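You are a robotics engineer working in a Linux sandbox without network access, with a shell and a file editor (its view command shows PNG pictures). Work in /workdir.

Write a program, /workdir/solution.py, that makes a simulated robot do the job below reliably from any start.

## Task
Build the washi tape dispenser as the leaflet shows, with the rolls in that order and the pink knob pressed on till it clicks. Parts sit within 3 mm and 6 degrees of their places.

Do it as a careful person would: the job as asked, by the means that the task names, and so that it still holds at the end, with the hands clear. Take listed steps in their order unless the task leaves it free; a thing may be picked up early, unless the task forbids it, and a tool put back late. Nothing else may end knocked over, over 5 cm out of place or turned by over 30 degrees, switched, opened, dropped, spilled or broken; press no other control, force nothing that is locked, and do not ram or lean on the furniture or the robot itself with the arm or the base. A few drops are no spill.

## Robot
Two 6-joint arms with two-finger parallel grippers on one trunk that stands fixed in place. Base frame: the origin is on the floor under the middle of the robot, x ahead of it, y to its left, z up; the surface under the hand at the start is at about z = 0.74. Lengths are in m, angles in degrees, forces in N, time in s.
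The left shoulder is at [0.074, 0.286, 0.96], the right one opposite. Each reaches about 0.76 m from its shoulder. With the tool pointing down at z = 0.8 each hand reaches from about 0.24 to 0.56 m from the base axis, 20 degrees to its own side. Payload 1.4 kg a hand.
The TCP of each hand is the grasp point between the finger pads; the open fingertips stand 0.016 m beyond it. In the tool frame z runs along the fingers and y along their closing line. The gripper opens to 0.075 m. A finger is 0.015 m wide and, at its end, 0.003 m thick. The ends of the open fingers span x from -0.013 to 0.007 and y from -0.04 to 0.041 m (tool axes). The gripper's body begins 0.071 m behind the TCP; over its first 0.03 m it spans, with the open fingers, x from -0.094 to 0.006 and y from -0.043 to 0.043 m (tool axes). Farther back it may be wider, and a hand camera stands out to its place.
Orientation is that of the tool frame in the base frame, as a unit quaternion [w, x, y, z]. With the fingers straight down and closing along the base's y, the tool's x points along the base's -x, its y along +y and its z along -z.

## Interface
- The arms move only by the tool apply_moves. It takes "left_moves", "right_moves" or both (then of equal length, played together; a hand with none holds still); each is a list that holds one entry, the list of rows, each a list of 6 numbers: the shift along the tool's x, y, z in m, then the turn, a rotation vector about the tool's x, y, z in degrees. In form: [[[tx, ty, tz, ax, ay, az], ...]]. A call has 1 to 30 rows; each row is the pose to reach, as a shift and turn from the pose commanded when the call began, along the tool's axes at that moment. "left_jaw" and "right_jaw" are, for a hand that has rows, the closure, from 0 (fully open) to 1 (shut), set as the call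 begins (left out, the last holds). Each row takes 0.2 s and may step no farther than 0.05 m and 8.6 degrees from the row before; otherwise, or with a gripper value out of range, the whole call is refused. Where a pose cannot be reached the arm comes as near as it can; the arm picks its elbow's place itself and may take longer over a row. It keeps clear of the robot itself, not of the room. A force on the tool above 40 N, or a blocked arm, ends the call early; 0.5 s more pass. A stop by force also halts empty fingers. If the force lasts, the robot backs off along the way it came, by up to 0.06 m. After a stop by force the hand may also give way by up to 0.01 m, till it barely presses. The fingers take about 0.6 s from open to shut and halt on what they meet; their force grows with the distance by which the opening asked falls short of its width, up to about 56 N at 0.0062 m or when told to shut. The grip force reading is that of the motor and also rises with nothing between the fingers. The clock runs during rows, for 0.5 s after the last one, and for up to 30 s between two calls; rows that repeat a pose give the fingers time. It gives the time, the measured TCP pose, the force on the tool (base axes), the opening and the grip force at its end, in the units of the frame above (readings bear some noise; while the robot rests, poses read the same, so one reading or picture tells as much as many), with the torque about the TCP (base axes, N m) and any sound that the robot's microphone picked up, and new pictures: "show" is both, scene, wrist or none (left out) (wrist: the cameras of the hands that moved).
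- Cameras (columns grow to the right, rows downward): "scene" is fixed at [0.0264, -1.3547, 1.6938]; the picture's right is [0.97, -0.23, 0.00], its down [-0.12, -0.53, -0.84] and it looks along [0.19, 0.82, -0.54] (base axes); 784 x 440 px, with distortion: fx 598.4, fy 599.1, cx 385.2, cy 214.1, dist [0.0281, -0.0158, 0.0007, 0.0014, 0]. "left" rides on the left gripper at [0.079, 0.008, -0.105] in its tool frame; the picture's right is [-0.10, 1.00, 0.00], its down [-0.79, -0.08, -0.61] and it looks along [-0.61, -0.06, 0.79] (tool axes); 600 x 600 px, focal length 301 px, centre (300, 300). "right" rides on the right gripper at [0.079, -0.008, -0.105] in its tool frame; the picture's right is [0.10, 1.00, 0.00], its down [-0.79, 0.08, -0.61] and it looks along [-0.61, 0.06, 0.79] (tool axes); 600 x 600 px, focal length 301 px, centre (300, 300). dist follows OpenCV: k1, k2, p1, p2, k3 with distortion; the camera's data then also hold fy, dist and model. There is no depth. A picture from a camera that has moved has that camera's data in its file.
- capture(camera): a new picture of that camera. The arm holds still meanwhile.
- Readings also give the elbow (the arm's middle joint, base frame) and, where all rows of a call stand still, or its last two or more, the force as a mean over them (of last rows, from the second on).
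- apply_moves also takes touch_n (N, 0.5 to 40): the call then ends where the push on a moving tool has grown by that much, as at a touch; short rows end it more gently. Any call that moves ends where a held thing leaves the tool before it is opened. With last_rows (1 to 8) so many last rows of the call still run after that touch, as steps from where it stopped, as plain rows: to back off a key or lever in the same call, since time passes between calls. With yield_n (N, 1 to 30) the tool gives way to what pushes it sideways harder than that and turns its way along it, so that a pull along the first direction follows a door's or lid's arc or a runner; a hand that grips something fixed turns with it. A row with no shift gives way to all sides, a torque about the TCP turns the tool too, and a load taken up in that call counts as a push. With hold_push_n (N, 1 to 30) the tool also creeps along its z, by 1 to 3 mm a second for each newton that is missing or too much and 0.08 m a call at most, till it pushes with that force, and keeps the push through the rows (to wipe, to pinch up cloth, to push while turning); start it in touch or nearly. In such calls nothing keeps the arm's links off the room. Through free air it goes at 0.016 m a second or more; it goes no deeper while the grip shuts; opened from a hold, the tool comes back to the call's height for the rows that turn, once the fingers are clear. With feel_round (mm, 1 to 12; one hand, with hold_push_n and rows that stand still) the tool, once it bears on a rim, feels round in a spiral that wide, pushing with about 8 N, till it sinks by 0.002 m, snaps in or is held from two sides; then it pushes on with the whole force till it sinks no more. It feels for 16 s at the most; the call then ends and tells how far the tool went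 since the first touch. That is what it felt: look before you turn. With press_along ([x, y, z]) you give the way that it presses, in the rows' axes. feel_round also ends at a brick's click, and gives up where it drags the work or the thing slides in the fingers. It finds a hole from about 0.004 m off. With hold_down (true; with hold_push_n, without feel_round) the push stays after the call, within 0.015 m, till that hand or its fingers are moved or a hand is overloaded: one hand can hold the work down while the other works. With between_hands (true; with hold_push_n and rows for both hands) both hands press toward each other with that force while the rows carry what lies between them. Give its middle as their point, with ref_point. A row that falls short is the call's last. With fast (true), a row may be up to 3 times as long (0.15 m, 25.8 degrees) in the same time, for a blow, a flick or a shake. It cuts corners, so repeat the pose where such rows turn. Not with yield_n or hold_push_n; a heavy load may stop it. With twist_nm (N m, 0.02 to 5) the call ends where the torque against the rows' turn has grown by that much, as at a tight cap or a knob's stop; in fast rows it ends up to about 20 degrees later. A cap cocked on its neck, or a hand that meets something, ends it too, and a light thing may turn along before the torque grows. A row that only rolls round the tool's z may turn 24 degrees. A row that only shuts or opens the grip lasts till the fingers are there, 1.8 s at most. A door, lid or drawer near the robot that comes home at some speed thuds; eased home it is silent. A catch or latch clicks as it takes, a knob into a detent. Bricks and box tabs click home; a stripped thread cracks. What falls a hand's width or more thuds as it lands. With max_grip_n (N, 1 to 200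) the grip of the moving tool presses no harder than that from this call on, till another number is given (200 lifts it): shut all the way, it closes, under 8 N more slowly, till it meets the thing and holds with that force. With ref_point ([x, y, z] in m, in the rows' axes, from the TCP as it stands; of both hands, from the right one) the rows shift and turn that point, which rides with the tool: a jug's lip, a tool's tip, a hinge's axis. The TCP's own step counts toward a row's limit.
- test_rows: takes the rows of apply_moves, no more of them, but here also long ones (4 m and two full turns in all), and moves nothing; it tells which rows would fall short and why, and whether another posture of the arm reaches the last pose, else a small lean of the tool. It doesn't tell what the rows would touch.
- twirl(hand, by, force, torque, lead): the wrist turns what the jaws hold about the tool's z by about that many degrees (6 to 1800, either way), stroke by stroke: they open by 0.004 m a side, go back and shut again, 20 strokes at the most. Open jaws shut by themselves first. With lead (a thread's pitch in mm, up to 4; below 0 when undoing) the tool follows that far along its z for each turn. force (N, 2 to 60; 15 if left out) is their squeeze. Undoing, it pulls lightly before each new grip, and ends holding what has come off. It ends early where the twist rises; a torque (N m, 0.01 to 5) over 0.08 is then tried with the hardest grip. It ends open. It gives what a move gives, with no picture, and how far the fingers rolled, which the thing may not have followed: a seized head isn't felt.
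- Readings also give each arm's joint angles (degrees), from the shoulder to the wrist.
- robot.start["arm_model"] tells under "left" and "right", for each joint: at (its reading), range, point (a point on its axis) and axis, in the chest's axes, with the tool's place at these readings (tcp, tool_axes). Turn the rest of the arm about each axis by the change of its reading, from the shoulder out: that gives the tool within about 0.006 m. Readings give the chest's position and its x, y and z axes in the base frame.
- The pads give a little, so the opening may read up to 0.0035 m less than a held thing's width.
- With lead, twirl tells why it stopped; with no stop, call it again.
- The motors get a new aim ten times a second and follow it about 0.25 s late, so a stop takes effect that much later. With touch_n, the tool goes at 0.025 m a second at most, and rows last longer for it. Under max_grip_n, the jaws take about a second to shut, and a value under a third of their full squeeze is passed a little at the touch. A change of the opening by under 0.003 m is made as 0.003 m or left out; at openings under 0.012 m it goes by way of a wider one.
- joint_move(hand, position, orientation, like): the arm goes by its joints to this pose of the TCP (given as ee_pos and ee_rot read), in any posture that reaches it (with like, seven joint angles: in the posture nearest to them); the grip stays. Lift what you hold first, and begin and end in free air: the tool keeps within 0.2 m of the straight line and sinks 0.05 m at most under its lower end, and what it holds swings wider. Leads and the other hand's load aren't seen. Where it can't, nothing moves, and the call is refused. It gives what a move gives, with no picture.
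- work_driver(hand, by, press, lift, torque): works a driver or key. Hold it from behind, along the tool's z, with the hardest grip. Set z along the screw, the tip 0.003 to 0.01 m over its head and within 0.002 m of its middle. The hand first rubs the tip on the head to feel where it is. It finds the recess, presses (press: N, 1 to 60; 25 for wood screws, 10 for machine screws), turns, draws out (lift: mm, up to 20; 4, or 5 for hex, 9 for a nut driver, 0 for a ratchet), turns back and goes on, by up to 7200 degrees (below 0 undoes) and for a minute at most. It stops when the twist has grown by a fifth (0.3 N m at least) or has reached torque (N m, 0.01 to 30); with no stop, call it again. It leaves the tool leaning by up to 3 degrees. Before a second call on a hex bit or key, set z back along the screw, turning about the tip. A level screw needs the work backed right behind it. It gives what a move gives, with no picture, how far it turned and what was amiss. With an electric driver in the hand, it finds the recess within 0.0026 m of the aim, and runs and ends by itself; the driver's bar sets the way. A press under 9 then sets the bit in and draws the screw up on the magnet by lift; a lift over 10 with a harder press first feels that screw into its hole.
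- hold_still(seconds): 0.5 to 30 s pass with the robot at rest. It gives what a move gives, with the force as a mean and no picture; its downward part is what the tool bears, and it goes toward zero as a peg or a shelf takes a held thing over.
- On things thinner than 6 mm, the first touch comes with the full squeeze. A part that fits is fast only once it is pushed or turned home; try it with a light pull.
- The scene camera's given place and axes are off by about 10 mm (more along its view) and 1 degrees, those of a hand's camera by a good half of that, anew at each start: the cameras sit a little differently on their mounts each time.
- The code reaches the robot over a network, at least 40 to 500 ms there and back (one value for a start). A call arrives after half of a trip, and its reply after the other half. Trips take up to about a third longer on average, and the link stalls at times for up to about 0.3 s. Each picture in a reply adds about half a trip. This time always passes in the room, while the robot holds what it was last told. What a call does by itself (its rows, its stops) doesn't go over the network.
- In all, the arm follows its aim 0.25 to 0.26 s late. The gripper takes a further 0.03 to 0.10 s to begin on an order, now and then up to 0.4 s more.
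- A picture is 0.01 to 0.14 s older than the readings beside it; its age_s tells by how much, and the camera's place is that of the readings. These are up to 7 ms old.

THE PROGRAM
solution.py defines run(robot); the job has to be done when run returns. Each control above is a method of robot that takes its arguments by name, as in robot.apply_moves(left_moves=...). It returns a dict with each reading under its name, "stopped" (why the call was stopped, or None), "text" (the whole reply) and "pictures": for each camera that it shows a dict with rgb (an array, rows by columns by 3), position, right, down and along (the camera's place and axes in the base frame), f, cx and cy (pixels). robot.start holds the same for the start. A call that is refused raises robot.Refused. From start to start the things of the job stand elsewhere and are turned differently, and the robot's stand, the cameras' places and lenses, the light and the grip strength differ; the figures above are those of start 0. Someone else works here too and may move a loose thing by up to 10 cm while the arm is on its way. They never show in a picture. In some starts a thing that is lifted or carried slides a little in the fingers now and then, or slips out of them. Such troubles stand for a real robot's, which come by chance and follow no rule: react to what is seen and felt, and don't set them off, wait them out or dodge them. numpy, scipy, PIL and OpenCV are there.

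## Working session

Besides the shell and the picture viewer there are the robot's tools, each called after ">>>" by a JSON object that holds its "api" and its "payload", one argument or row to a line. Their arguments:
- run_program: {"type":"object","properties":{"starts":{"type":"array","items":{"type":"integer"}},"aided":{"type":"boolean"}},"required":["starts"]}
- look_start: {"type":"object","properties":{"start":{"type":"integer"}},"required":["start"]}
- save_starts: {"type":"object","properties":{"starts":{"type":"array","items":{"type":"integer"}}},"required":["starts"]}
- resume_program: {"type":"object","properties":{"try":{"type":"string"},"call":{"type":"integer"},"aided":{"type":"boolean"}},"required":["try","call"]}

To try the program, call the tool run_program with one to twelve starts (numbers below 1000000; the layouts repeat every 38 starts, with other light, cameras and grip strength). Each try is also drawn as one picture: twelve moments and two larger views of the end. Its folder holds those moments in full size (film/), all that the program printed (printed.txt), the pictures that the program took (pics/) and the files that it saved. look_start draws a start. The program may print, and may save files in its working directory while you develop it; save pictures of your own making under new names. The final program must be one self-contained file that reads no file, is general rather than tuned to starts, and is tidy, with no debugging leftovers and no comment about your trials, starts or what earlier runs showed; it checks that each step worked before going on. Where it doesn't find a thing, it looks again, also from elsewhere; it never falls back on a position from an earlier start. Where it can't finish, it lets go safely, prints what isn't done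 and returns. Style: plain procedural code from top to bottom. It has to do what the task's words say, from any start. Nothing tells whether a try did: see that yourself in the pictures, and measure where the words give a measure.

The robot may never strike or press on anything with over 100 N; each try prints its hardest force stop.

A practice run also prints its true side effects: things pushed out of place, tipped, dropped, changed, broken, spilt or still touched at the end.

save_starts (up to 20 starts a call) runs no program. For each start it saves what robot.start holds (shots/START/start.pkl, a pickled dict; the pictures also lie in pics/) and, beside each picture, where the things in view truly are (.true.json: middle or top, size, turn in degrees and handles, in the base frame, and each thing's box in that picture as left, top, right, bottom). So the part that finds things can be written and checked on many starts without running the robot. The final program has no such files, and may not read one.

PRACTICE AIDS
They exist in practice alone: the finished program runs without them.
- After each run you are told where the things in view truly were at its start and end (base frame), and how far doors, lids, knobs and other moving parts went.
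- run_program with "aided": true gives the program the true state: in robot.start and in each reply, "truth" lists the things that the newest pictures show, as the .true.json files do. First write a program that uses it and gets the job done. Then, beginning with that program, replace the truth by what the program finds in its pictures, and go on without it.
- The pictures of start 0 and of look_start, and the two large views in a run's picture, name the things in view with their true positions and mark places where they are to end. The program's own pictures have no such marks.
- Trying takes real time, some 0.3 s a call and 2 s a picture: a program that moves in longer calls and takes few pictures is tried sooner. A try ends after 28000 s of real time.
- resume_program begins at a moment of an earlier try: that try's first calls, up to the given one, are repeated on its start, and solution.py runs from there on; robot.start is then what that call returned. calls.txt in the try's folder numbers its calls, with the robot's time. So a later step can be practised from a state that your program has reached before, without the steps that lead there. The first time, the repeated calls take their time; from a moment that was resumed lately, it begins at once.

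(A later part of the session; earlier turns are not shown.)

```bash
cd /workdir; cat src/h_hands.py
```

```text
# ---------------------------------------------------------------- picking and placing

SEARCH = np.array([(0, 0), (0, 1), (0, 0), (0, -1), (1.5, 0.5), (-1.5, 0.5), (0, 2.5), (0, 0), (2.5, 1), (-2.5, 1),
                   (0, -2.5), (0, 4), (2, 3), (-2, 3), (2, -2), (-2, -2)]) * MM
KNOB_WAY = ((19, 6, 12), (14, 6, 12), (5, 6, 12), (4, -6, 12), (2, -3, 0), (1, 0, 0))  # mm out, mm up and degrees of tilt


def close_views(robot, hand, point, count):
    """Views of a point from unlike sides, each with the point clear of the fingers."""
    turns = products(rz(np.arange(-80, 81, 20)), ry(-np.arange(-30, 61, 10)) @ DOWN)
    tools = shift(*point) @ products(turns, shift(z=[-0.13, -0.2]))
    q = angles_for(hand, tools)
    able = (leeway(hand, q) > 4) & (tools[:, 2, 3] > BOARD_TOP + 0.11)
    if able.any():
        able[able] = arm_clearance(hand, q[able], arms[hand]["width"], obstacles(hand), load_of(hand)) > 0.02
    tools, cost = tools[able], (0.3 * reach_cost(hand, tools, UP) + 3 * tools[:, 2, 2] + 8 * distance(tools, shift(*point)))[able]
    views = []
    for _ in range(count if able.any() else 0):
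        target = tools[cost.argmin()]
        cost = cost + 3 * np.exp(-distance(tools @ arms[hand]["mount"], target @ arms[hand]["mount"]) / 0.08)
        views.append(look_from(robot, hand, target))
    return [view for view in views if view is not None]


def nearest_hands(T):
    return sorted(HANDS, key=lambda hand: (held_by(hand) is not None, -SIDE[hand] * (T - where("base"))[1, 3]))


def agreed(views, name, T):
    """A pose near T that suits several views, and how sure that is."""
    for view in views + views[:1]:
        fitted, sureness = measure(view, name, T, (6, 6, 6, 8, 8, 8), search=True)
        T = fitted if sureness > 0.3 else T
    return np.mean(sorted(measure(view, name, T, (1.5, 1.5, 1.5, 1, 1, 1))[1] for view in views)[-2:]), T


def pin_down(robot, hand, name, T):
    """Looks closely around the pose T for a part, however it lies. Returns those views; its pose is noted if it shows."""
    what = things[name]["kind"]
    views = close_views(robot, hand, np.r_[T[:2, 3], BOARD_TOP], 3)
    best_sureness = 0.55
    for stage in range(3 if len(views) > 1 else 0):
        if stage == 0:
            candidates = [T, where("base") @ GOALS[name]]
        else:
            rests, heights = (what["rests"], [0]) if stage == 1 else (what["rests"] + what["leans"], [0, 0.016, 0.03, 0.055])
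            candidates = [U for _, U in sightings(views, name, rests, heights)[:6]]
        for sureness, U in [agreed(views, name, U) for U in candidates]:
            log("agreed", name, stage, sureness, dp(U))
            if sureness > best_sureness:
                best_sureness, things[name]["pose"] = sureness, U
        if best_sureness > 0.75:
            break
    return views


def find(robot, name):
    """Searches for a part that is not where it was: near that place first, then all over the table."""
    thing = things[name]
    for hand in nearest_hands(thing["last"]):
        park(robot, OTHER[hand])
        set_jaw(robot, hand, FULL_OPENING)
        views = pin_down(robot, hand, name, thing["last"])
        if thing["pose"] is None:
            views += overviews(robot, hand)
            for _, T in sightings(views, name, thing["kind"]["rests"] + thing["kind"]["leans"])[:2]:
                if thing["pose"] is None:
                    pin_down(robot, hand, name, T)
        if thing["pose"] is not None:
            return
    raise Failed(f"the {name} is not in sight")


def assembly():
    """The names and solids of the base and of the cheeks in it."""
    cheeks = [name for name in ("left cheek", "right cheek") if things[name]["on"] == "base"]
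    return ["base"] + cheeks, BASE["solids"] + [moved(body, GOALS[name][:3, 3]) for name in cheeks for body in CHEEK["solids"]]


def see_base(view):
    """Measures where the base stands, by its own edges and those of the cheeks in it."""
    names, solids = assembly()
    others = surroundings(view, *names)
    T, share = fit(view, solids, where("base"), others, (3, 3, 2, 1, 1, 1.5), reaches=(10, 5, 3))
    log("base", share, dp(inv(where("base")) @ T))
    if share < 0.78:
        far, far_share = fit(view, solids, where("base"), others, (8, 8, 3, 1, 1, 4), reaches=(26, 18, 10, 5, 3))
        log("base wide", far_share, dp(inv(where("base")) @ far))
        if far_share > share + 0.05:
            T, share = far, far_share
    things["base"]["seen"] = share > 0.45
    if not things["base"]["seen"]:
        raise Failed("the base is not where it was")
    record("base", T)


def find_base_again(robot):
    """Searches for the base around its last place."""
    names, solids = assembly()
    last, steps = where("base"), np.arange(-0.11, 0.111, 0.003)
    candidates = products(shift(*np.meshgrid(steps, steps)).reshape(-1, 4, 4) @ last, rz(np.arange(-30, 31, 3)))
    for hand in nearest_hands(last):
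        park(robot, OTHER[hand])
        for view in close_views(robot, hand, last[:3, 3], 3):
            record("base", last)
            record("base", best_of(view, solids, last, candidates, surroundings(view, *names)))
            try:
                return see_base(view)
            except Failed:
                record("base", last)
    raise Failed("the base is not in sight")


def see_grip(view, name, least_share=0.6):
    """Measures how a part sits in the fingers; False if that does not show. A large slip has to suit the picture better."""
    hand, solids, others = view["hand"], things[name]["kind"]["solids"], surroundings(view, name)
    T, share = fit(view, solids, where(name), others, (1.5, 0.7, 1.5, 1, 3, 1), tool(hand), (4, 3))
    log("grip", name, share, dp(inv(tool(hand)) @ T @ inv(things[name]["pose"])))
    if share < 0.9:
        slipped, wide_share = fit(view, solids, where(name), others, (6, 0.7, 6, 1, 12, 1), tool(hand), (22, 16, 10, 5, 3))
        log("grip wide", name, wide_share, dp(inv(tool(hand)) @ slipped @ inv(things[name]["pose"])))
        if wide_share > share + 0.08:
            T, share = slipped, wide_share
    if share > least_share:
        record(name, T, hand)
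    return share > least_share


def inspect(robot, hand, name, near):
    """Holds a part before the bare board, close to the pose near, and measures how it sits in the fingers."""
    arm, grip, scene = arms[hand], things[name]["pose"], obstacles(hand)
    steps = np.arange(-0.12, 0.121, 0.03)
    tools = products(shift(*np.meshgrid(steps, steps, (0, 0.03))).reshape(-1, 4, 4) @ near @ inv(grip), ry([0, 12]))
    tools = tools[leeway(hand, angles_for(hand, tools)) > 1]
    tools = tools[arm_clearance(hand, angles_for(hand, tools), arm["width"], scene, load_of(hand)) > 0.012]
    margin = 0.02 * np.c_[np.cos(np.arange(60)), np.sin(np.arange(60)), np.zeros(60)]
    sights = carry(inv(arm["mount"]) @ grip, things[name]["kind"]["inner"][:60]) + margin
    sights /= np.linalg.norm(sights, axis=1, keepdims=True)
    merits = []
    for T in tools:
        camera = T @ arm["mount"]
        bare = abs(cast(scene[2:], camera[:3, 3], sights @ camera[:3, :3].T)[1] - np.log(SLATE)).max(1) < 0.01
        merits.append(bare.mean() - np.linalg.norm(unpose(inv(T @ grip) @ near) * [1.2, 1.2, 1.2, 0.3, 0.3, 0.3]))
    if merits:
        travel(robot, hand, tools[np.argmax(merits)])
    see_grip(snap(robot, hand), name)


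def look_before_grasp(robot, hand, name, hold):
    """Brings the open fingers over a part and measures where it is."""
    set_jaw(robot, hand, hold["opening"])
    planned = where(name)
    for _ in range(3):
        expected = where(name)
        travel(robot, hand, shift(*hold["retreat"]) @ expected @ hold["tool"])
        view = snap(robot, hand)
        T, sureness = measure(view, name, expected, (5, 5, 1.5, 4, 4, 5), search=True)
        if sureness < 0.5:
            lose(name)
            raise Failed(f"the {name} is not where it was")
        record(name, T)
        other_way = turned_round(view, name, T)
        if other_way is not None:
            record(name, other_way)
            raise Failed(f"the {name} lies the other way round")
        if distance(T, planned) > 0.014:
            raise Failed(f"the {name} has moved")
        if distance(T, expected) < 5 * MM:
            return


def pick(robot, hand, name, hold):
    park(robot, OTHER[hand])
    things[name]["tried"].append((hand, hold["key"]))
    look_before_grasp(robot, hand, name, hold)
    target = where(name) @ hold["tool"]
    slide(robot, hand, target, pace=0.2)
    settle(robot, hand, target, 1.6 * MM, 2)
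    log("at grasp", dp(inv(target) @ tool(hand)))
    if distance(target, tool(hand)) > 7 * MM:
        raise Failed(f"the fingers do not get round the {name}")
    set_jaw(robot, hand, 0, things[name]["kind"]["squeeze"])
    width = arms[hand]["width"]
    log("width", width / MM, hold["width"] / MM)
    least, most = (hold["width"] - 8 * MM, hold["opening"] - 2 * MM) if "aligned" in hold else (hold["width"] - 5 * MM, hold["width"] + 3 * MM)
    if not least < width < most:
        lose(name)
        raise Failed(f"the fingers missed the {name}")
    x, _, z, _, pitch, _ = unpose(inv(tool(hand)) @ target)
    things[name].update(on=hand, width=min(width, hold["width"]), pose=pose([x, 0, z, 0, pitch, 0]) @ inv(hold["tool"]))
    draw_off(robot, hand)
    slide(robot, hand, shift(*hold["retreat"]) @ tool(hand))
    if "aligned" in hold and arms[hand]["width"] < hold["width"] + 2 * MM:
        things[name]["pose"] = pose([x, 0, z, 0, pitch, 0]) @ inv(hold["aligned"])


def offset(name):
    """How far a part is from its goal, along the base's axes."""
    return (inv(where("base")) @ where(name) - GOALS[name])[:3, 3]


def draw_off(robot, hand):
    """If the hand has the dowel or the knob part of the way on, it draws it off along the axle."""
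    name = held_by(hand)
    if name in ("dowel", "knob"):
        x, y, z = offset(name)
        out = things[name]["kind"]["approach"][1]
        if np.hypot(x, z) < 0.015 and -0.3 < y / out < 0.97:
            slide(robot, hand, shift(*where("base")[:3, :3] @ [0, out - y, 0]) @ tool(hand), pace=0.2)


def present_hold(hand):
    return dict(tool=inv(things[held_by(hand)]["pose"]), width=arms[hand]["width"])


def carrying_pose(hand, name, T, approach, play):
    """The part's pose, alike to T by symmetry, at which the hand that has it is most at ease."""
    return best_hold(hand, name, T, present_hold(hand), approach, play) @ things[name]["pose"]


def bring_to(robot, hand, name, T, move=slide, **options):
    return move(robot, hand, T @ inv(things[name]["pose"]), **options)


def let_go(robot, hand, name, play, on=None):
    """Opens the fingers by some play and lifts the hand away."""
    record(name, where(name), on)
    set_jaw(robot, hand, arms[hand]["width"] + play)
    slide(robot, hand, shift(*way_out(name, tool(hand))) @ tool(hand))


def set_down(robot, hand, name, place):
    T = carrying_pose(hand, name, place, UP, PLAY)
    if T[2, 3] > BOARD_TOP + 0.03:
        inspect(robot, hand, name, shift(z=0.03) @ T)
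    bring_to(robot, hand, name, shift(z=0.015) @ T, come_down)
    see_grip(snap(robot, hand), name)
    bring_to(robot, hand, name, shift(z=-MM) @ T, pace=0.12)
    log("set down", dp(inv(shift(*T[:3, 3])) @ where(name) @ inv(T) @ shift(*T[:3, 3])))
    if (where(name) - T)[2, 3] > 8 * MM:
        fixtures.append((BUMP, shift(*T[:2, 3], BOARD_TOP)))
        raise Failed(f"something lies where the {name} was to be set down")
    let_go(robot, hand, name, PLAY)


def put_away(robot, hand):
    name = held_by(hand)
    set_down(robot, hand, name, parking_place(hand, name, present_hold(hand)))


def entry(name, end, aside):
    """A part's way into its place, in the base's frame: one end of its foot goes in first and finds the end wall."""
    axis, half, foot, depth, tilt = things[name]["kind"]["tenon"]
    along, across = np.eye(3)[axis] * end, np.eye(3)[1 - axis]
    edge = shift(*(half * along + [0, 0, foot]))
    sunk, past = depth - min(2 * half * np.sin(tilt * DEG) + MM, 6 * MM), (1.5, 4.5)[axis]
    stages = np.array([(1, -2.5, depth + 5 * MM), (1, -2.5, sunk), (1, past, sunk - MM), (0.5, 0.7 * past, sunk / 2 - 2.5 * MM), (0, 0, -4 * MM)])
    steps = [stages[0]] + [step for a, b, n in zip(stages, stages[1:], (5, 4, 3, 3)) for step in np.linspace(a, b, n + 1)[1:]]
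    return np.array([shift(*(along * inward * MM * bool(tilt) + across * aside + [0, 0, height])) @ GOALS[name] @ edge
                     @ pose(np.r_[0, 0, 0, np.cross([0, 0, 1], along) * lean * tilt * DEG]) @ inv(edge) for lean, inward, height in steps])


def is_seated(name):
    """Whether a part stands in its mortise, pocket or slot."""
    X = inv(where("base")) @ where(name)
    return np.linalg.norm(offset(name)) < 3.5 * MM and abs(X[1, 1]) > 0.988 and (name in ROLLS or X[2, 2] > 0.988)


def is_down(view, name):
    """Whether a held part has gone into its place: by the readings or, as it may have slid, by the picture."""
    at_goal, as_held = [measure(view, name, T, (1, 1, 1, 2, 2, 2))[1] for T in (where("base") @ GOALS[name], where(name))]
    return offset(name)[2] < 4 * MM or at_goal > max(0.6, as_held + 0.05)


def seat(robot, hand, name):
    """Lowers a part into its mortise, pocket or slot."""
    goal = where("base") @ GOALS[name]
    spin = inv(goal) @ carrying_pose(hand, name, goal, UP, 3 * MM)

    def tools(poses):
        return where("base") @ poses @ spin @ inv(things[name]["pose"])

    end = min((1, -1), key=lambda end: reach_cost(hand, tools(entry(name, end, 0)[0]), UP))
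    for aside in np.array([0, 0, 0.5, -0.5, 0, 1, -1]) * MM:
        inspect(robot, hand, name, shift(z=0.012) @ where("base") @ entry(name, end, 0)[0] @ spin)
        come_down(robot, hand, shift(z=0.008) @ tools(entry(name, end, 0)[0]))
        view = snap(robot, hand)
        see_base(view)
        see_grip(view, name, 0.8)
        way = tools(entry(name, end, aside))
        follow(robot, hand, angles_for(hand, np.concatenate([way[:1], way])))
        view = snap(robot, hand)
        see_base(view)
        log("down", name, aside / MM, offset(name) / MM, arms[hand]["force"])
        if is_down(view, name):
            break
        slide(robot, hand, shift(z=0.012) @ way[0])
    else:
        raise Failed(f"the {name} does not go in")
    let_go(robot, hand, name, 4 * MM if name in ROLLS else 11 * MM, "base")
    things[name]["pose"] = GOALS[name]
    view = snap(robot, hand)
    see_base(view)
    T, sureness = measure(view, name, where(name), (1, 1, 2, 3, 3, 3))
    log("seated", name, sureness, dp(inv(where(name)) @ T))
    record(name, T)
    if sureness < 0.28 or not is_seated(name):
        lose(name)
        raise Failed(f"the {name} is not in its place")
    things[name].update(on="base", pose=GOALS[name])


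def axle_pose(out, x=0.0, z=0.0):
    """The dowel's pose in the base's frame, so far out of its place; its tip is off by x and z at the right cheek."""
    hole = shift(AXLE_X, CHEEK_Y, AXLE_Z)
    return hole @ turn(2, x / (2 * CHEEK_Y)) @ turn(0, -z / (2 * CHEEK_Y)) @ inv(hole) @ shift(y=out) @ GOALS["dowel"]


def peg_shows(view):
    """Whether the dowel's peg stands well out of the right cheek: it is a brighter red than what lies on both sides of it."""
    cheek, _ = measure(view, "right cheek", where("right cheek"), (0.5, 4, 0.7, 7, 0.7, 1), search=True)
    X = inv(view["camera"]) @ cheek
    x, _, z = inv(X)[:3, 3]
    spots = np.array([(across + k, y, 4.2) for across in (-8, 0, 8) for k in (-1, 0, 1) for y in (-12, -12.5, -13)]) * MM
    one_side, peg, other_side = sample(view["image"], pixels(view, carry(X @ turn(1, np.arctan2(x, z)), spots)))[:, 0].reshape(3, -1).mean(1)
    log("peg", peg / max(one_side, other_side), (cheek - where("right cheek"))[:3, 3] / MM)
    return peg > 1.25 * max(one_side, other_side)


def thread(robot, hand, name):
    """Pushes the dowel through the cheeks and rolls. Where it sticks, it is drawn back and aimed a little aside.

    The right cheek gives way to a light push, so the right hand's camera watches the dowel come through it.
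    """
    goal = where("base") @ GOALS[name]
    spin = inv(goal) @ carrying_pose(hand, name, goal, DOWEL["approach"], 3 * MM)

    def tool_for(out, x=0.0, z=0.0):
        return where("base") @ (shift(x, 0, z) @ axle_pose(out) if out > 0.13 else axle_pose(out, x, z)) @ spin @ inv(things[name]["pose"])

    inspect(robot, hand, name, shift(z=0.02) @ where("base") @ axle_pose(0.18) @ spin)
    travel(robot, hand, tool_for(0.18))
    view = snap(robot, hand)
    see_base(view)
    see_grip(view, name)
    slide(robot, hand, tool_for(0.175))
    for out in (0.16, 0.142, 0.11, 0.08, 0.05, 0.026, 0.014):
        for x, z in SEARCH:
            slide(robot, hand, tool_for(out, x, z), pace=0.2)
            view = snap(robot, hand)
            see_base(view)
            if out > 0.15:
                see_grip(view, name)
            log("dowel at", out, dp(inv(where("base") @ GOALS[name] @ spin) @ where(name)), arms[hand]["force"])
            if offset(name)[1] < out + 3.5 * MM:
                break
            slide(robot, hand, tool_for(offset(name)[1] + 0.008), pace=0.2)
        else:
            raise Failed("the dowel does not go through")
    beside = where("base") @ shift(0, -0.03, 0.015) @ GOALS["knob"]
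    travel(robot, "right", best_hold("right", "knob", beside, KNOB_GRASPS[5], (0, 0, 0)))
    for k, (x, z) in enumerate(SEARCH):
        slide(robot, hand, tool_for(-min(k + 1, 6) * MM, x, z + 0.5 * MM), pace=0.2)
        log("dowel at", 0, dp(inv(where("base") @ GOALS[name] @ spin) @ where(name)), arms[hand]["force"])
        if peg_shows(snap(robot, "right")):
            break
        slide(robot, hand, tool_for(0.016), pace=0.2)
        see_base(snap(robot, hand))
    else:
        raise Failed("the dowel does not go through the right cheek")
    let_go(robot, hand, name, 11 * MM, "base")
    things[name]["pose"] = GOALS[name]


def back_dowel(robot):
    """The left hand takes the dowel by its head and holds it home, to bear the push on the knob."""
    holds = [hold for hold in DOWEL["grasps"] if hold["final"]]
    costs, _ = hold_costs("left", dict(DOWEL, grasps=holds), where("dowel")[None], room("dowel"), UP, PLAY)
    hold = holds[np.argmin(costs[0] + [hold["cost"] for hold in holds])]
    set_jaw(robot, "left", hold["width"] + PLAY)
    travel(robot, "left", shift(*UP) @ best_hold("left", "dowel", where("dowel"), hold))
    view = snap(robot, "left")
    see_base(view)
    T, sureness = measure(view, "dowel", where("dowel"), (0.7, 5, 0.7, 0.5, 0.1, 0.5), search=True)
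    out = max(0, (T - where("dowel"))[1, 3]) * (sureness > 0.4)
    home = best_hold("left", "dowel", where("dowel"), hold)
    slide(robot, "left", shift(y=out) @ home)
    settle(robot, "left", shift(y=out) @ home, MM)
    set_jaw(robot, "left", 0, DOWEL["squeeze"])
    if abs(arms["left"]["width"] - hold["width"]) > 4 * MM:
        raise Failed("the fingers missed the dowel's head")
    if out > 2 * MM:
        slide(robot, "left", home, pace=0.1)


def push_together(robot, rests, force, T):
    """From their aims at rest, both hands push toward each other along the y axis of T. False if they were stopped."""
    aims = {}
    for hand, arm in arms.items():
        levers = ((tool_at(hand, arm["q"] + 1e-5 * np.eye(6)) - tool(hand)) @ inv(tool(hand)) @ T)[:, :3, 3] / 1e-5
        aims[hand] = rests[hand] + levers @ T[:3, :3] @ [0, -SIDE[hand], -0.1] * force / STIFFNESS
    steps = min(28, 3 + int(max(abs(aims[hand] - arms[hand]["aim"]).max() for hand in HANDS) / DEG))
    shares = np.minimum(np.arange(1, steps + 3) / steps, 1)[:, None]
    reply = robot.apply_moves(**{hand + "_moves": rows_to(hand, arm["aim"] + shares * (aims[hand] - arm["aim"])) for hand, arm in arms.items()})
    note(reply)
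    for hand, arm in arms.items():
        arm["aim"] = aims[hand]
        log_reply(hand, reply)
        if reply["stopped"]:
            take_aim(robot, hand)
    return not reply["stopped"]


def carry_by_ends(robot, name, frame, ends, step):
    """Both hands, shut, clamp the bar by its ends and set it down a step away, where one hand can grasp it."""
    for hand in HANDS:
        park(robot, hand)
    for hand in HANDS:
        set_jaw(robot, hand, CLAMP_OPENING)
        beside = shift(*frame[:3, 1] * 6 * MM * SIDE[hand]) @ ends[hand]
        travel(robot, hand, shift(0.025, 0, 0.035) @ beside)
        slide(robot, hand, beside, pace=0.3)
        slide(robot, hand, ends[hand], pace=0.1)
    leads = {hand: arm["aim"] - arm["q"] for hand, arm in arms.items()}
    way = [shift(), shift(5 * MM, 0, 0.03), *shift(z=0.03) @ between(shift(), step, 4), shift(z=-2 * MM) @ step]
    for before, X in zip(way[:1] + way, way):
        rests = {hand: angles_for(hand, X @ ends[hand]) + leads[hand] for hand in HANDS}
        unhindered = push_together(robot, rests, 6, before @ frame)
        span = distance(*[tool(hand) @ shift(0, SIDE[hand] * CLAMP_OPENING / 2, 0.016) for hand in HANDS])
        log("clamp", span / MM, [(tool(hand) - X @ ends[hand])[:3, 3] / MM for hand in HANDS], arms["left"]["force"], arms["right"]["force"])
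        if not unhindered or span < 0.12:
            lose(name)
            raise Failed(f"the hands did not hold the {name} between them")
    push_together(robot, rests, 0, step @ frame)
    record(name, step @ where(name))
    for hand in HANDS:
        slide(robot, hand, shift(*frame[:3, 1] * 8 * MM * SIDE[hand]) @ tool(hand), pace=0.2)
        slide(robot, hand, shift(*UP) @ tool(hand))
    lose(name)


def press(robot, hand, name):
    """Brings the knob onto the dowel's peg and presses it on till it clicks.

    Tilted, the knob wipes down over the peg's tip till the tip drops into its hole. Then it is set straight.
    """
    goal = where("base") @ GOALS[name]
    spin = inv(goal) @ carrying_pose(hand, name, goal, KNOB["approach"], 3 * MM)
    mouth = GOALS[name] @ shift(y=8.75 * MM)

    def tool_for(x, out, z, tilt):
        return where("base") @ shift(x * MM, -out * MM, z * MM) @ about(mouth, rx(-tilt)) @ GOALS[name] @ spin @ inv(things[name]["pose"])

    inspect(robot, hand, name, shift(0, -0.03, 0.02) @ goal @ spin)
    come_down(robot, hand, tool_for(0, 27, 0, 0))
    back_dowel(robot)
    backing = tool("left")
    sounds.clear()
    for k, aside in enumerate((0, 0, -2, 2, -3.5, 3.5)):
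        slide(robot, hand, tool_for(0, 24, 0, 0), pace=0.3)
        view = snap(robot, hand)
        see_base(view)
        if not peg_shows(view) and k > 0:
            record("dowel", where("dowel"))
            raise Failed("the dowel is not home")
        if not see_grip(view, name, 0.55) and k > 0:
            raise Failed("the knob has turned in the fingers")
        way = angles_for(hand, np.array([tool_for(aside, *stage) for stage in KNOB_WAY]))
        follow(robot, hand, way[:2], pace=0.3)
        follow(robot, hand, way[2:], pace=0.05)
        _, y, z = offset(name)
        log("peck", aside, offset(name) / MM, (tool("left") - backing)[1, 3] / MM)
        if np.hypot(min(0, y - (tool("left") - backing)[1, 3]), 1.5 * z) < 6.2 * MM:
            rests = {side: arms[side]["aim"] for side in HANDS}
            for force in range(8, 33, 4):
                if not push_together(robot, rests, force, where("dowel")) or clicked():
                    break
                log("push", force, offset(name) / MM, arms["left"]["force"], arms["right"]["force"])
            push_together(robot, rests, 0, where("dowel"))
        if clicked():
            break
    else:
        raise Failed("the knob does not click on")
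    let_go(robot, hand, name, PLAY, "base")
    things[name]["pose"] = GOALS[name]
    lift_clear(robot, "left")


def clicked():
    return any("snap" in sound or "click" in sound for sound in sounds)


# ---------------------------------------------------------------- the job

def lift_clear(robot, hand):
    """Raises a hand that is down among the things or close to the trunk. Fingers shut on what they do not carry open first."""
    arm = arms[hand]
    take_aim(robot, hand)
    cramped = arm_clearance(hand, arm["q"], arm["width"], fixtures[:1]) < 0.01
    if cramped or tool(hand)[2, 3] < BOARD_TOP + 0.09:
        if arm["squeeze"] > 3 and not held_by(hand):
            set_jaw(robot, hand, arm["width"] + 8 * MM)
        draw_off(robot, hand)
        for way in (shift(0.03 * cramped, 0, 0.035) @ tool(hand), tool(hand) @ shift(z=-0.035)):
            if leeway(hand, angles_for(hand, way)) > -2:
                return slide(robot, hand, way)


def recover(robot):
    """After a failed step: frees the hands and makes sure of the base."""
    for hand in sorted(HANDS, key=lambda hand: held_by(hand) is None):
        lift_clear(robot, hand)
    if not things["base"]["seen"]:
        find_base_again(robot)
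    for hand in HANDS:
        if held_by(hand):
            park(robot, OTHER[hand])
            put_away(robot, hand)


def advance(robot, name):
    """Takes a part, or an earlier one that has left its place, to its place or a step nearer to it."""
    name = next(key for key in GOALS if key == name or things[key]["on"] != "base")
    part = (in_the_way(name) + [name])[0]
    if things[part]["pose"] is None:
        find(robot, part)
        if "tenon" in things[part]["kind"] and is_seated(part):
            things[part].update(on="base", pose=GOALS[part])
            return
    chosen = plan(part)
    clamp = chosen is None and part == "bar" and end_clamp(part)
    if clamp:
        return carry_by_ends(robot, part, *clamp)
    hand, hold, stop = chosen or leaning_plan(part)
    pick(robot, hand, part, hold)
    if part != name or "aligned" in hold:
        put_away(robot, hand)
    elif stop is not None:
        set_down(robot, hand, part, stop)
    else:
        {"dowel": thread, "knob": press}.get(name, seat)(robot, hand, name)


def install(robot, name):
    trouble = None
    for _ in range(24):
        try:
            if trouble:
                recover(robot)
            trouble = None
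            advance(robot, name)
        except (Failed, robot.Refused) as why:
            log("FAILED", why)
            trouble = why
        if things[name]["on"] == "base" and not trouble:
            return dump_state()
    raise Failed(trouble or f"the {name} does not get to its place")


def withdraw(robot):
    """Sets down what the hands still hold and parks them."""
    for step in (lift_clear, put_away, put_away, park):
        for hand in HANDS:
            try:
                if step is not put_away or held_by(hand):
                    step(robot, hand)
            except (Failed, robot.Refused) as why:
                log("FAILED", why)
                continue


def run(robot):
    begin(robot)
    try:
        survey(robot)
        dump_state()
        for name in GOALS:
            install(robot, name)
    except (Failed, robot.Refused) as why:
        log("GAVE UP", why)
        print(f"Stopped, as {why}. Not in place:", ", ".join(name for name in GOALS if things[name]["on"] != "base"))
    withdraw(robot)
```

```bash
cd /workdir; cat src/a_math.py src/b_shapes.py src/c_parts.py
```

```text
"""Builds the washi tape dispenser: cheeks, rolls, dowel, knob and tear bar, in the leaflet's order."""
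from itertools import product

import cv2
import numpy as np
from scipy.optimize import least_squares
from scipy.spatial import ConvexHull
from scipy.spatial.transform import Rotation

MM = 1e-3
DEG = np.pi / 180
HANDS = ("left", "right")
SIDE = {"left": 1, "right": -1}
OTHER = {"left": "right", "right": "left"}


# ---------------------------------------------------------------- poses (4 x 4, also in stacks)

def shift(x=0.0, y=0.0, z=0.0):
    x, y, z = np.broadcast_arrays(x, y, z)
    T = np.tile(np.eye(4), x.shape + (1, 1))
    T[..., :3, 3] = np.stack([x, y, z], -1)
    return T


def turn(axis, angle):
    i, j = (axis + 1) % 3, (axis + 2) % 3
    T = np.tile(np.eye(4), np.shape(angle) + (1, 1))
    T[..., i, i] = T[..., j, j] = np.cos(angle)
    T[..., j, i] = np.sin(angle)
    T[..., i, j] = -np.sin(angle)
    return T


def rx(degrees):
    return turn(0, np.asarray(degrees) * DEG)


def ry(degrees):
    return turn(1, np.asarray(degrees) * DEG)


def rz(degrees):
    return turn(2, np.asarray(degrees) * DEG)


def inv(T):
    return np.linalg.inv(T)


def pose(x):
    """Pose from a shift and a rotation vector."""
    T = shift(*x[:3])
    T[:3, :3] = Rotation.from_rotvec(x[3:]).as_matrix()
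    return T


def unpose(T):
    return np.concatenate([T[..., :3, 3], Rotation.from_matrix(T[..., :3, :3]).as_rotvec()], -1)


def carry(T, points):
    return points @ np.swapaxes(T[..., :3, :3], -1, -2) + T[..., None, :3, 3]


def products(A, B):
    """Every pose of A times every pose of B."""
    return (A.reshape(-1, 1, 4, 4) @ B.reshape(1, -1, 4, 4)).reshape(-1, 4, 4)


def distance(A, B):
    return np.linalg.norm((A - B)[..., :3, 3], axis=-1)


def about(centre, T):
    """The motion T made about the pose centre."""
    return centre @ T @ inv(centre)


def between(A, B, n):
    """n poses on the straight way from A to B, B being the last."""
    x = unpose(inv(A) @ B)
    return np.array([A @ pose(x * k / n) for k in range(1, n + 1)])


# ---------------------------------------------------------------- arms

UPPER_ARM, FOREARM, ELBOW_BEND = 0.264, 0.25224, 13.76 * DEG
SHOULDER_OUT, WRIST_LINK, TCP_FROM_WRIST = 0.02, 0.074, np.array([0.044, 0, 0.1663])
LOW = np.array([-140, -88, 22, -88, -88, -118]) * DEG
HIGH = np.array([140, 118, 175, 88, 88, 118]) * DEG
DOWN = ry(180)

arms = {}


def links(q):
    """Elbow, forearm's end, wrist and tool for joint angles q, seen from the arm's foot."""
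    q = np.moveaxis(q, -1, 0)
    elbow = turn(2, q[0]) @ shift(SHOULDER_OUT) @ turn(1, q[1]) @ shift(z=UPPER_ARM)
    forearm = elbow @ turn(1, q[2] - ELBOW_BEND) @ shift(z=FOREARM)
    wrist = forearm @ turn(1, q[3] + ELBOW_BEND) @ shift(z=WRIST_LINK) @ DOWN
    return elbow, forearm, wrist, wrist @ turn(0, q[4]) @ turn(2, q[5]) @ DOWN @ shift(*TCP_FROM_WRIST)


def angles(T):
    """Joint angles that put the tool at T, seen from the arm's foot."""
    w = T[..., :3, 3] - T[..., :3, :3] @ TCP_FROM_WRIST
    swing = np.arctan2(w[..., 1], w[..., 0])
    R = turn(2, -swing) @ T @ DOWN
    pitch = np.arctan2(R[..., 0, 2], R[..., 2, 2])
    out = np.hypot(w[..., 0], w[..., 1]) - SHOULDER_OUT + WRIST_LINK * np.sin(pitch)
    up = w[..., 2] + WRIST_LINK * np.cos(pitch)
    bend = np.arccos(np.clip((out**2 + up**2 - UPPER_ARM**2 - FOREARM**2) / (2 * UPPER_ARM * FOREARM), -1, 1))
    lift = np.arctan2(out, up) - np.arctan2(FOREARM * np.sin(bend), UPPER_ARM + FOREARM * np.cos(bend))
    return np.stack([swing, lift, bend + ELBOW_BEND, pitch + np.pi - lift - bend - ELBOW_BEND,
                     np.arcsin(np.clip(-R[..., 1, 2], -1, 1)), np.arctan2(R[..., 1, 0], R[..., 1, 1])], -1)


# ---------------------------------------------------------------- shapes (given in mm, kept in m)

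def hull(corners):
    """Convex shape: its faces as A p <= b, and its edges."""
    corners = np.array(corners, float) * MM
    found = ConvexHull(corners)
    planes, lines = found.equations, []
    for i, (triangle, neighbours) in enumerate(zip(found.simplices, found.neighbors)):
        for k, j in enumerate(neighbours):
            if j > i and planes[i, :3] @ planes[j, :3] < 0.999:
                lines.append(corners[np.delete(triangle, k)])
    planes = np.unique(planes.round(7), axis=0)
    middle = corners.mean(0)
    return dict(A=planes[:, :3], b=-planes[:, 3], lines=np.array(lines), rims=(), origin=np.zeros(3), corners=corners,
                middle=middle, radius=np.linalg.norm(corners - middle, axis=1).max())


def box(xs, ys, zs):
    return hull([(x, y, z) for x in xs for y in ys for z in zs])


def drum(radius, y0, y1, taper=0.0):
    """Cylinder about the y axis; its radius at y0 is less by the taper."""
    rims = np.array([(radius - taper, y0), (radius, y1)])
    shape = hull([(r * np.cos(t), y, r * np.sin(t)) for t in np.arange(24) * 15 * DEG for r, y in rims])
    return dict(shape, lines=np.zeros((0, 2, 3)), rims=rims * MM, corners=shape["corners"][np.arange(48) % 4 < 2])


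def solid(shape, colour, *holes):
    return dict(shape, colour=np.log(np.array(colour, float)), holes=holes, shaded=max(colour) > 55)


def moved(shape, by):
    return dict(shape, b=shape["b"] + shape["A"] @ by, holes=[moved(hole, by) for hole in shape.get("holes", ())],
                **{key: shape[key] + by for key in ("lines", "origin", "corners", "middle")})


def outline(solids, gap, eye=None):
    """Points along all edges and their directions; seen from an eye, the flanks of cylinders too."""
    lines, points, tangents = [], [], []
    for body in solids:
        for shape in (body, *body["holes"]):
            lines += list(shape["lines"])
            for r, y in shape["rims"]:
                t = np.linspace(0, 2 * np.pi, int(2 * np.pi * r / gap) + 4, endpoint=False)
                points.append(shape["origin"] + np.c_[r * np.cos(t), 0 * t + y, r * np.sin(t)])
                tangents.append(np.c_[-np.sin(t), 0 * t, np.cos(t)])
        if eye is not None and len(body["rims"]):
            x, _, z = eye - body["origin"]
            for t in np.arctan2(z, x) + np.array([1, -1]) * np.arccos(min(1, body["rims"][1, 0] / np.hypot(x, z))):
                lines.append(body["origin"] + [[r * np.cos(t), y, r * np.sin(t)] for r, y in body["rims"]])
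    for a, b in lines:
        length = np.linalg.norm(b - a)
        n = max(1, int(length / gap))
        points.append(a + np.outer(np.arange(n) + 0.5, b - a) / n)
        tangents.append(np.tile((b - a) / length, (n, 1)))
    return np.vstack(points), np.vstack(tangents)


def skin(solids, gap):
    """Points that stand for some solids in collision checks."""
    return np.vstack([outline(solids, gap)[0]] + [body["corners"] for body in solids])


def outside(shape, points):
    return (points @ shape["A"].T - shape["b"]).max(-1)


def passage(shape, eye, rays, grow=0.0):
    """Where rays enter and leave a convex shape, and by which faces."""
    slope = rays @ shape["A"].T
    slope[abs(slope) < 1e-9] = 1e-9
    t = (shape["b"] + grow - shape["A"] @ eye) / slope
    enter, leave = np.where(slope < 0, t, -np.inf), np.where(slope > 0, t, np.inf)
    return enter.max(1), leave.min(1), enter.argmax(1), leave.argmin(1)


def cast(scene, eye, rays):
    """Depth, log colour and index of what rays meet in a scene, which is a list of (solids, pose)."""
    depth, owner = np.full(len(rays), np.inf), np.full(len(rays), -1)
    colour = np.tile(np.log(WOOD), (len(rays), 1))
    for index, (solids, T) in enumerate(scene):
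        R = T[:3, :3]
        start, ways = R.T @ (eye - T[:3, 3]), rays @ R
        for body in solids:
            to = body["middle"] - start
            i = np.flatnonzero(to @ to - (ways @ to) ** 2 < body["radius"] ** 2)
            if not len(i):
                continue
            t, leave, face, _ = passage(body, start, ways[i])
            normal = body["A"][face]
            for hole in body["holes"]:
                t0, t1, _, face = passage(hole, start, ways[i], 1e-6)
                through = (t0 <= t) & (t < t1)
                t, normal = np.where(through, t1, t), np.where(through[:, None], -hole["A"][face], normal)
            hit = (t > 0) & (t < leave) & (t < depth[i])
            light = np.interp(normal[hit] @ R[2], [-1, 0, 1], [0.35, 0.48, 1]) if body["shaded"] else 1
            depth[i[hit]], owner[i[hit]] = t[hit], index
            colour[i[hit]] = body["colour"] + np.log(light)[..., None]
    return depth, colour, owner


# ---------------------------------------------------------------- the hand and the room

WALNUT, WOOD, SLATE = (115, 80, 62), (178, 142, 98), (73, 82, 96)
WHITE, PAPER, BLACK = (195, 184, 174), (230, 220, 205), (30, 30, 30)
FULL_OPENING = 0.075

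FINGER_CUTS = [[(-6.8, 0.1, 16), (4.7, 0.1, 16), (5.3, 2.7, 16), (-6.8, 2.7, 16)],
               [(-29.9, 0.7, -11), (5.0, 0.1, -11), (5.3, 7.5, -11), (-29.9, 5, -11)],
               [(-46.6, 2.1, -29), (5.2, 0.1, -45), (5.5, 21.5, -45), (-46.6, 12, -29)],
               [(-95, 2, -52), (-95, 2, -64), (5.2, 0.1, -64), (5.5, 26, -64), (-95, 22, -64)]]
FINGERS = {s: [solid(hull(np.array(a + b) * [1, s, 1]), BLACK) for a, b in zip(FINGER_CUTS, FINGER_CUTS[1:])]
           for s in (1, -1)}
PALM = [solid(box((-95, 9), (-46, 46), (-101, -63)), BLACK), solid(box((-74, -14), (-30, 30), (-196, -101)), BLACK),
        solid(box((0, 70), (-14, 14), (-112, -92)), BLACK), solid(box((68, 94), (-20, 20), (-126, -100)), BLACK)]
WRIST = [solid(box((-90, 40), (-32, 32), (-32, 105)), BLACK)]
ARM_LINK = [solid(box((-70, 30), (-32, 32), (-270, 30)), WHITE)]
FINGER_SKIN = {s: np.vstack([skin(FINGERS[s][:2], 7 * MM), skin(FINGERS[s][2:], 20 * MM)]) for s in (1, -1)}
PALM_SKIN, WRIST_SKIN, LINK_SKIN = skin(PALM, 20 * MM), skin(WRIST, 35 * MM), skin(ARM_LINK, 50 * MM)

PLATFORM = [solid(box((-100, 158), (-430, 430), (-200, -85)), BLACK)]
TABLE = [solid(box((-450, 600), (-800, 800), (-100, -10)), WOOD)]
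BOARD = [solid(box((-211, 119), (-400, 400), (-10, -4)), SLATE)]
LEAFLET = [solid(hull([(x, y, z) for y in (-210, 210) for x, z in ((0, 0), (134, 265), (135, 265), (1, 0))]), PAPER)]
LEAFLET_ROOM = [solid(hull([(x, y, z) for y in (-230, 230) for x, z in ((-8, 0), (130, 275), (200, 275), (200, 0))]), PAPER)]
BOARD_TOP, BOARD_THICKNESS = 0.746, 6 * MM


def hand_scene(tool, width):
    return [(FINGERS[s], tool @ shift(y=s * width / 2)) for s in (1, -1)] + [(PALM, tool)]


def hand_skin(width):
    return np.vstack([FINGER_SKIN[s] + [0, s * width / 2, 0] for s in (1, -1)] + [PALM_SKIN])


# ---------------------------------------------------------------- the parts
# Each has its own frame, with the axes that it has in the finished dispenser: x ahead, y left, z up.

ROLL_COLOURS = dict(red=(150, 41, 38), orange=(190, 95, 39), yellow=(186, 152, 44),
                    green=(60, 109, 53), blue=(60, 97, 152), purple=(92, 54, 117))
PINK = (180, 71, 113)
AXLE_X, AXLE_Z, POCKET_PITCH, CHEEK_Y, SLOT_X, FLOOR_Z = 14.1 * MM, 38.4 * MM, 21 * MM, 73 * MM, -33.05 * MM, 3.8 * MM
SPINS = ry(np.arange(0, 360, 15))
UP = (0, 0, 0.035)


def grasp(frame, width, depth, cost, final=True):
    """Tool pose with the fingertips reaching depth past the frame's origin. Only a final grasp suits the part's goal."""
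    return dict(tool=frame @ shift(0.5 * MM, 0, (depth - 16) * MM), width=width * MM, cost=cost, final=final)


def grasps_across(diameter, tip_y, tilts, final=()):
    """Grasps of a drum across its diameter from its -y end; the lowest fingertip corner stays short of tip_y."""
    found = []
    for tilt in tilts:
        corner = 3 * np.cos(tilt * DEG) + 6 * abs(np.sin(tilt * DEG))
        frame = shift(y=(tip_y - corner) * MM) @ rx(-90) @ ry(-tilt)
        found.append(grasp(frame, diameter, 3, abs(tilt - 10) / 60, tilt in final))
    return found


def spare(holds, T, cost, **changes):
    """The same grasps elsewhere on the part, for bringing it into a better position."""
    return [dict(hold, tool=T @ hold["tool"], cost=cost, final=False, **changes) for hold in holds]


def kind(solids, colour, rests, leans=(), **more):
    """All that is known of a kind of part.

    rests: the poses and yaws in which it may lie about. leans: its turns when it has fallen against something.
    stands: how it may be set down for a new grasp. approach: where it comes to its goal from.
    tenon: the axis along its foot, half the foot's length, the foot's z, its depth and its tilt at entry.
    """
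    points = skin(solids, 8 * MM)
    inner = np.random.default_rng(0).uniform(points.min(0), points.max(0), (3000, 3))
    within = [np.all([outside(body, inner) < -1.2 * MM] + [outside(hole, inner) > 2 * MM for hole in body["holes"]], 0)
              for body in solids]
    yaws = np.arange(0, 360, 30 if np.ptp(points) < 0.08 else 6)
    leans = [(shift(z=-carry(T, points)[:, 2].min()) @ T, yaws) for T in leans]
    return dict(solids=solids, colour=colour, rests=rests, leans=leans, skin=points, inner=inner[np.any(within, 0)][:240],
                hollow=colour in ROLL_COLOURS.values(), approach=UP, hands=HANDS) | more


BASE = kind(
    [solid(box((-50, 50), (-92, 92), (0, 15.8)), WALNUT, box((-40.4, -25.7), (-65.4, 65.4), (3.8, 15.8)),
           *[box((-1.3, 29.5), (y - 5.35, y + 5.35), (3.8, 15.8)) for y in (-73, 73)])]
    + [solid(box(xs, (-64.8, 64.8), (15.8, 25)), WALNUT) for xs in ((-11.7, -5.7), (33.9, 39.9))]
    + [solid(box((-5.7, 33.9), (y - 2, y + 2), (15.8, 27.3)), WALNUT) for y in range(-63, 64, 21)],
    WALNUT, [])

CHEEK = kind(
    [solid(box((-26, 26), (-5, 5), (-22.5, 19.5)), WOOD, drum(10.5, -5, 5)),
     solid(box((-15, 15), (-5, 5), (-33.5, -22.5)), WOOD)],
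    WOOD, [(shift(z=34 * MM), range(0, 180, 10)), (shift(z=5 * MM) @ rx(90), range(0, 360, 15))],
    leans=[*rx([30, 65, 115, 150, 180]), *ry([-25, 25]) @ rx(90), ry(90)],
    symmetries=rz([0, 180]), squeeze=45, tenon=(0, 15 * MM, -33.5 * MM, 11 * MM, 9),
    grasps=[grasp(shift(x=-12 * MM * np.sin(t * DEG), z=10 * MM) @ ry(-t) @ DOWN, 10, 8, abs(t - 20) / 60) for t in (-15, 0, 12, 22, 32, 40, 46, 52)]
    + [grasp(shift(y=-2 * s * MM, z=-4 * MM) @ rx(-90 * s) @ rz(90) @ ry(-t), 52, 3 - abs(t) / 12, 1, False)
       for s in (1, -1) for t in (-35, 0, 30, 45, 54)]
    + [grasp(ry(t) @ shift(z=18 * MM) @ DOWN, 10, 5, 2, False) for t in (-135, -90, -45, 45, 90, 135, 180)],
    stands=[(shift(z=5 * MM) @ rx(90), range(0, 360, 45)), (shift(z=33.5 * MM), range(0, 180, 30))])

ROLLS = {name: kind(
    [solid(drum(22.5, -7.5, 7.5), colour, drum(16.1, -7.5, 7.5)), solid(drum(16.1, -7.5, 7.5), WHITE, drum(14.4, -7.5, 7.5))],
    colour, [(shift(z=7.5 * MM) @ rx(-90), [0]), (shift(z=22.5 * MM), range(0, 180, 15))], leans=rx([-70, -45, -20]),
    symmetries=products(SPINS, rz([0, 180])), squeeze=20, tenon=(0, 0, -22.5 * MM, 11.5 * MM, 0),
    grasps=grasps_across(45, 4.5, (-35, -15, 0, 15, 30, 40, 45, 50, 54)) + [grasp(shift(z=22.5 * MM) @ DOWN, 15, 9, 0)]
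    + spare(grasps_across(45, 3, (-30, 0, 25, 40)), shift(z=18.5 * MM), 3, width=11 * MM)
    + spare(grasps_across(45, 6, (75, 90, 110)), shift(), 1),
    stands=[(shift(z=7.5 * MM) @ rx(-90), [0]), (shift(z=22.5 * MM), range(0, 180, 30))])
    for name, colour in ROLL_COLOURS.items()}

DOWEL = kind(
    [solid(drum(*size), WOOD) for size in ((14.3, 75, 92.5), (9.8, -77, 75), (9.8, -81.3, -77, 2), (4.2, -90.5, -81.3), (4.2, -92.5, -90.5, 0.9))],
    WOOD, [(shift(z=21 * MM), range(0, 360, 4)), (shift(z=12 * MM) @ rx(1.5), range(0, 360, 4))], leans=rx([-22, -10, 10, 22]),
    symmetries=SPINS, squeeze=56, approach=(0, 0.18, 0), hands=["left"],
    grasps=[grasp(shift(y=y * MM) @ rx(-t) @ rz(-90) @ DOWN, 28.6, 5, abs(t - 33) / 10) for t, y in ((25, 91), (33, 89), (42, 88))]
    + [grasp(shift(y=y * MM) @ rx(-t) @ rz(-90) @ DOWN, 19.6, 5, 2, False) for y in (-45, 0, 45) for t in (-25, 0, 35)],
    stands=[(shift(z=12 * MM) @ rx(1.5), range(0, 360, 45))])

KNOB_GRASPS = grasps_across(28.5, 5, (-35, -15, 0, 15, 30, 40, 45, 50, 54), (40, 45, 50, 54))
KNOB = kind(
    [solid(drum(14.25, -8.75, 8.75), PINK)],
    PINK, [(shift(z=8.75 * MM) @ rx(-90), [0]), (shift(z=14.25 * MM), range(0, 180, 15))], leans=rx([-65, -30]),
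    symmetries=SPINS, squeeze=56, approach=(0, -0.03, 0), hands=["right"],
    grasps=KNOB_GRASPS + spare(KNOB_GRASPS[::2], rz(180), 0.5) + spare(grasps_across(28.5, 6, (90,)), shift(), 0.5),
    stands=[(shift(z=8.75 * MM) @ rx(-90), [0]), (shift(z=14.25 * MM), range(0, 360, 30))])

BAR_BODY = solid(box((-7, 7), (-65, 65), (-14, 14)), WHITE)
BAR_RIDGE = hull([(x, y, z) for y in (-65, 65) for x, z in ((-2.9, 14), (2.9, 14), (0, 19.5))])
LYING_BAR = [BAR_BODY, solid(BAR_RIDGE, 0.75 * np.array(WHITE))]
BAR = kind(
    [BAR_BODY, dict(solid(BAR_RIDGE, WHITE), shaded=False)],
    WHITE, [(shift(z=14 * MM), range(0, 180, 5)), (shift(z=7 * MM) @ ry(90), range(0, 360, 5))],
    leans=[ry(50), ry(130), rx(13), *rx([-13, 13]) @ ry(90)],
    symmetries=rz([0, 180]), squeeze=45, tenon=(1, 65 * MM, -14 * MM, 12 * MM, 4),
    grasps=[grasp(shift(y=y * MM, z=9 * MM) @ rx(-t) @ rz(-90) @ DOWN, 14, 5, abs(y) / 50 + abs(t) / 60)
            for y in (-55, -30, 0, 30, 55) for t in (-30, -15, 0, 15, 30, 45, 50, 55)]
    + [grasp(shift(-1 * MM, y * MM, 2.7 * MM) @ ry(90) @ rz(90 * s) @ ry(-t), 33.5, 5, 1, False)
       for y in (0, -40, 40) for s in (1, -1) for t in (-30, -15, 0, 20, 40)],
    stands=[(shift(z=14 * MM), range(0, 180, 30)), (shift(z=7 * MM) @ ry(90), range(0, 360, 60)), (shift(z=65 * MM) @ rx(90), range(0, 360, 45))])

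GOALS = {"left cheek": shift(AXLE_X, CHEEK_Y, AXLE_Z), "right cheek": shift(AXLE_X, -CHEEK_Y, AXLE_Z),
         **{name: shift(AXLE_X, (2.5 - k) * POCKET_PITCH, AXLE_Z) for k, name in enumerate(ROLLS)},
         "dowel": shift(AXLE_X, 3 * MM, AXLE_Z), "knob": shift(AXLE_X, -87.1 * MM, AXLE_Z), "bar": shift(SLOT_X, 0, 17.8 * MM)}

AXLE_WAY = [solid(box((-12, 40), (-150, 310), (20, 80)), BLACK)]
HAND_WAY = AXLE_WAY + [solid(box((-160, 120), (-150, 150), (0, 80)), BLACK)]
CHEEK_HOLDER = [solid(box((-30, 30), (-15, 15), (-34.5, -22.5)), (60, 68, 80))]
BUMP = [solid(box((-25, 25), (-25, 25), (0, 8)), SLATE)]
DOWEL_RESTS = [solid(box((-16, 16), (y - 6, y + 6), (-21, -6)), (50, 56, 66)) for y in (-50, 50)]
```

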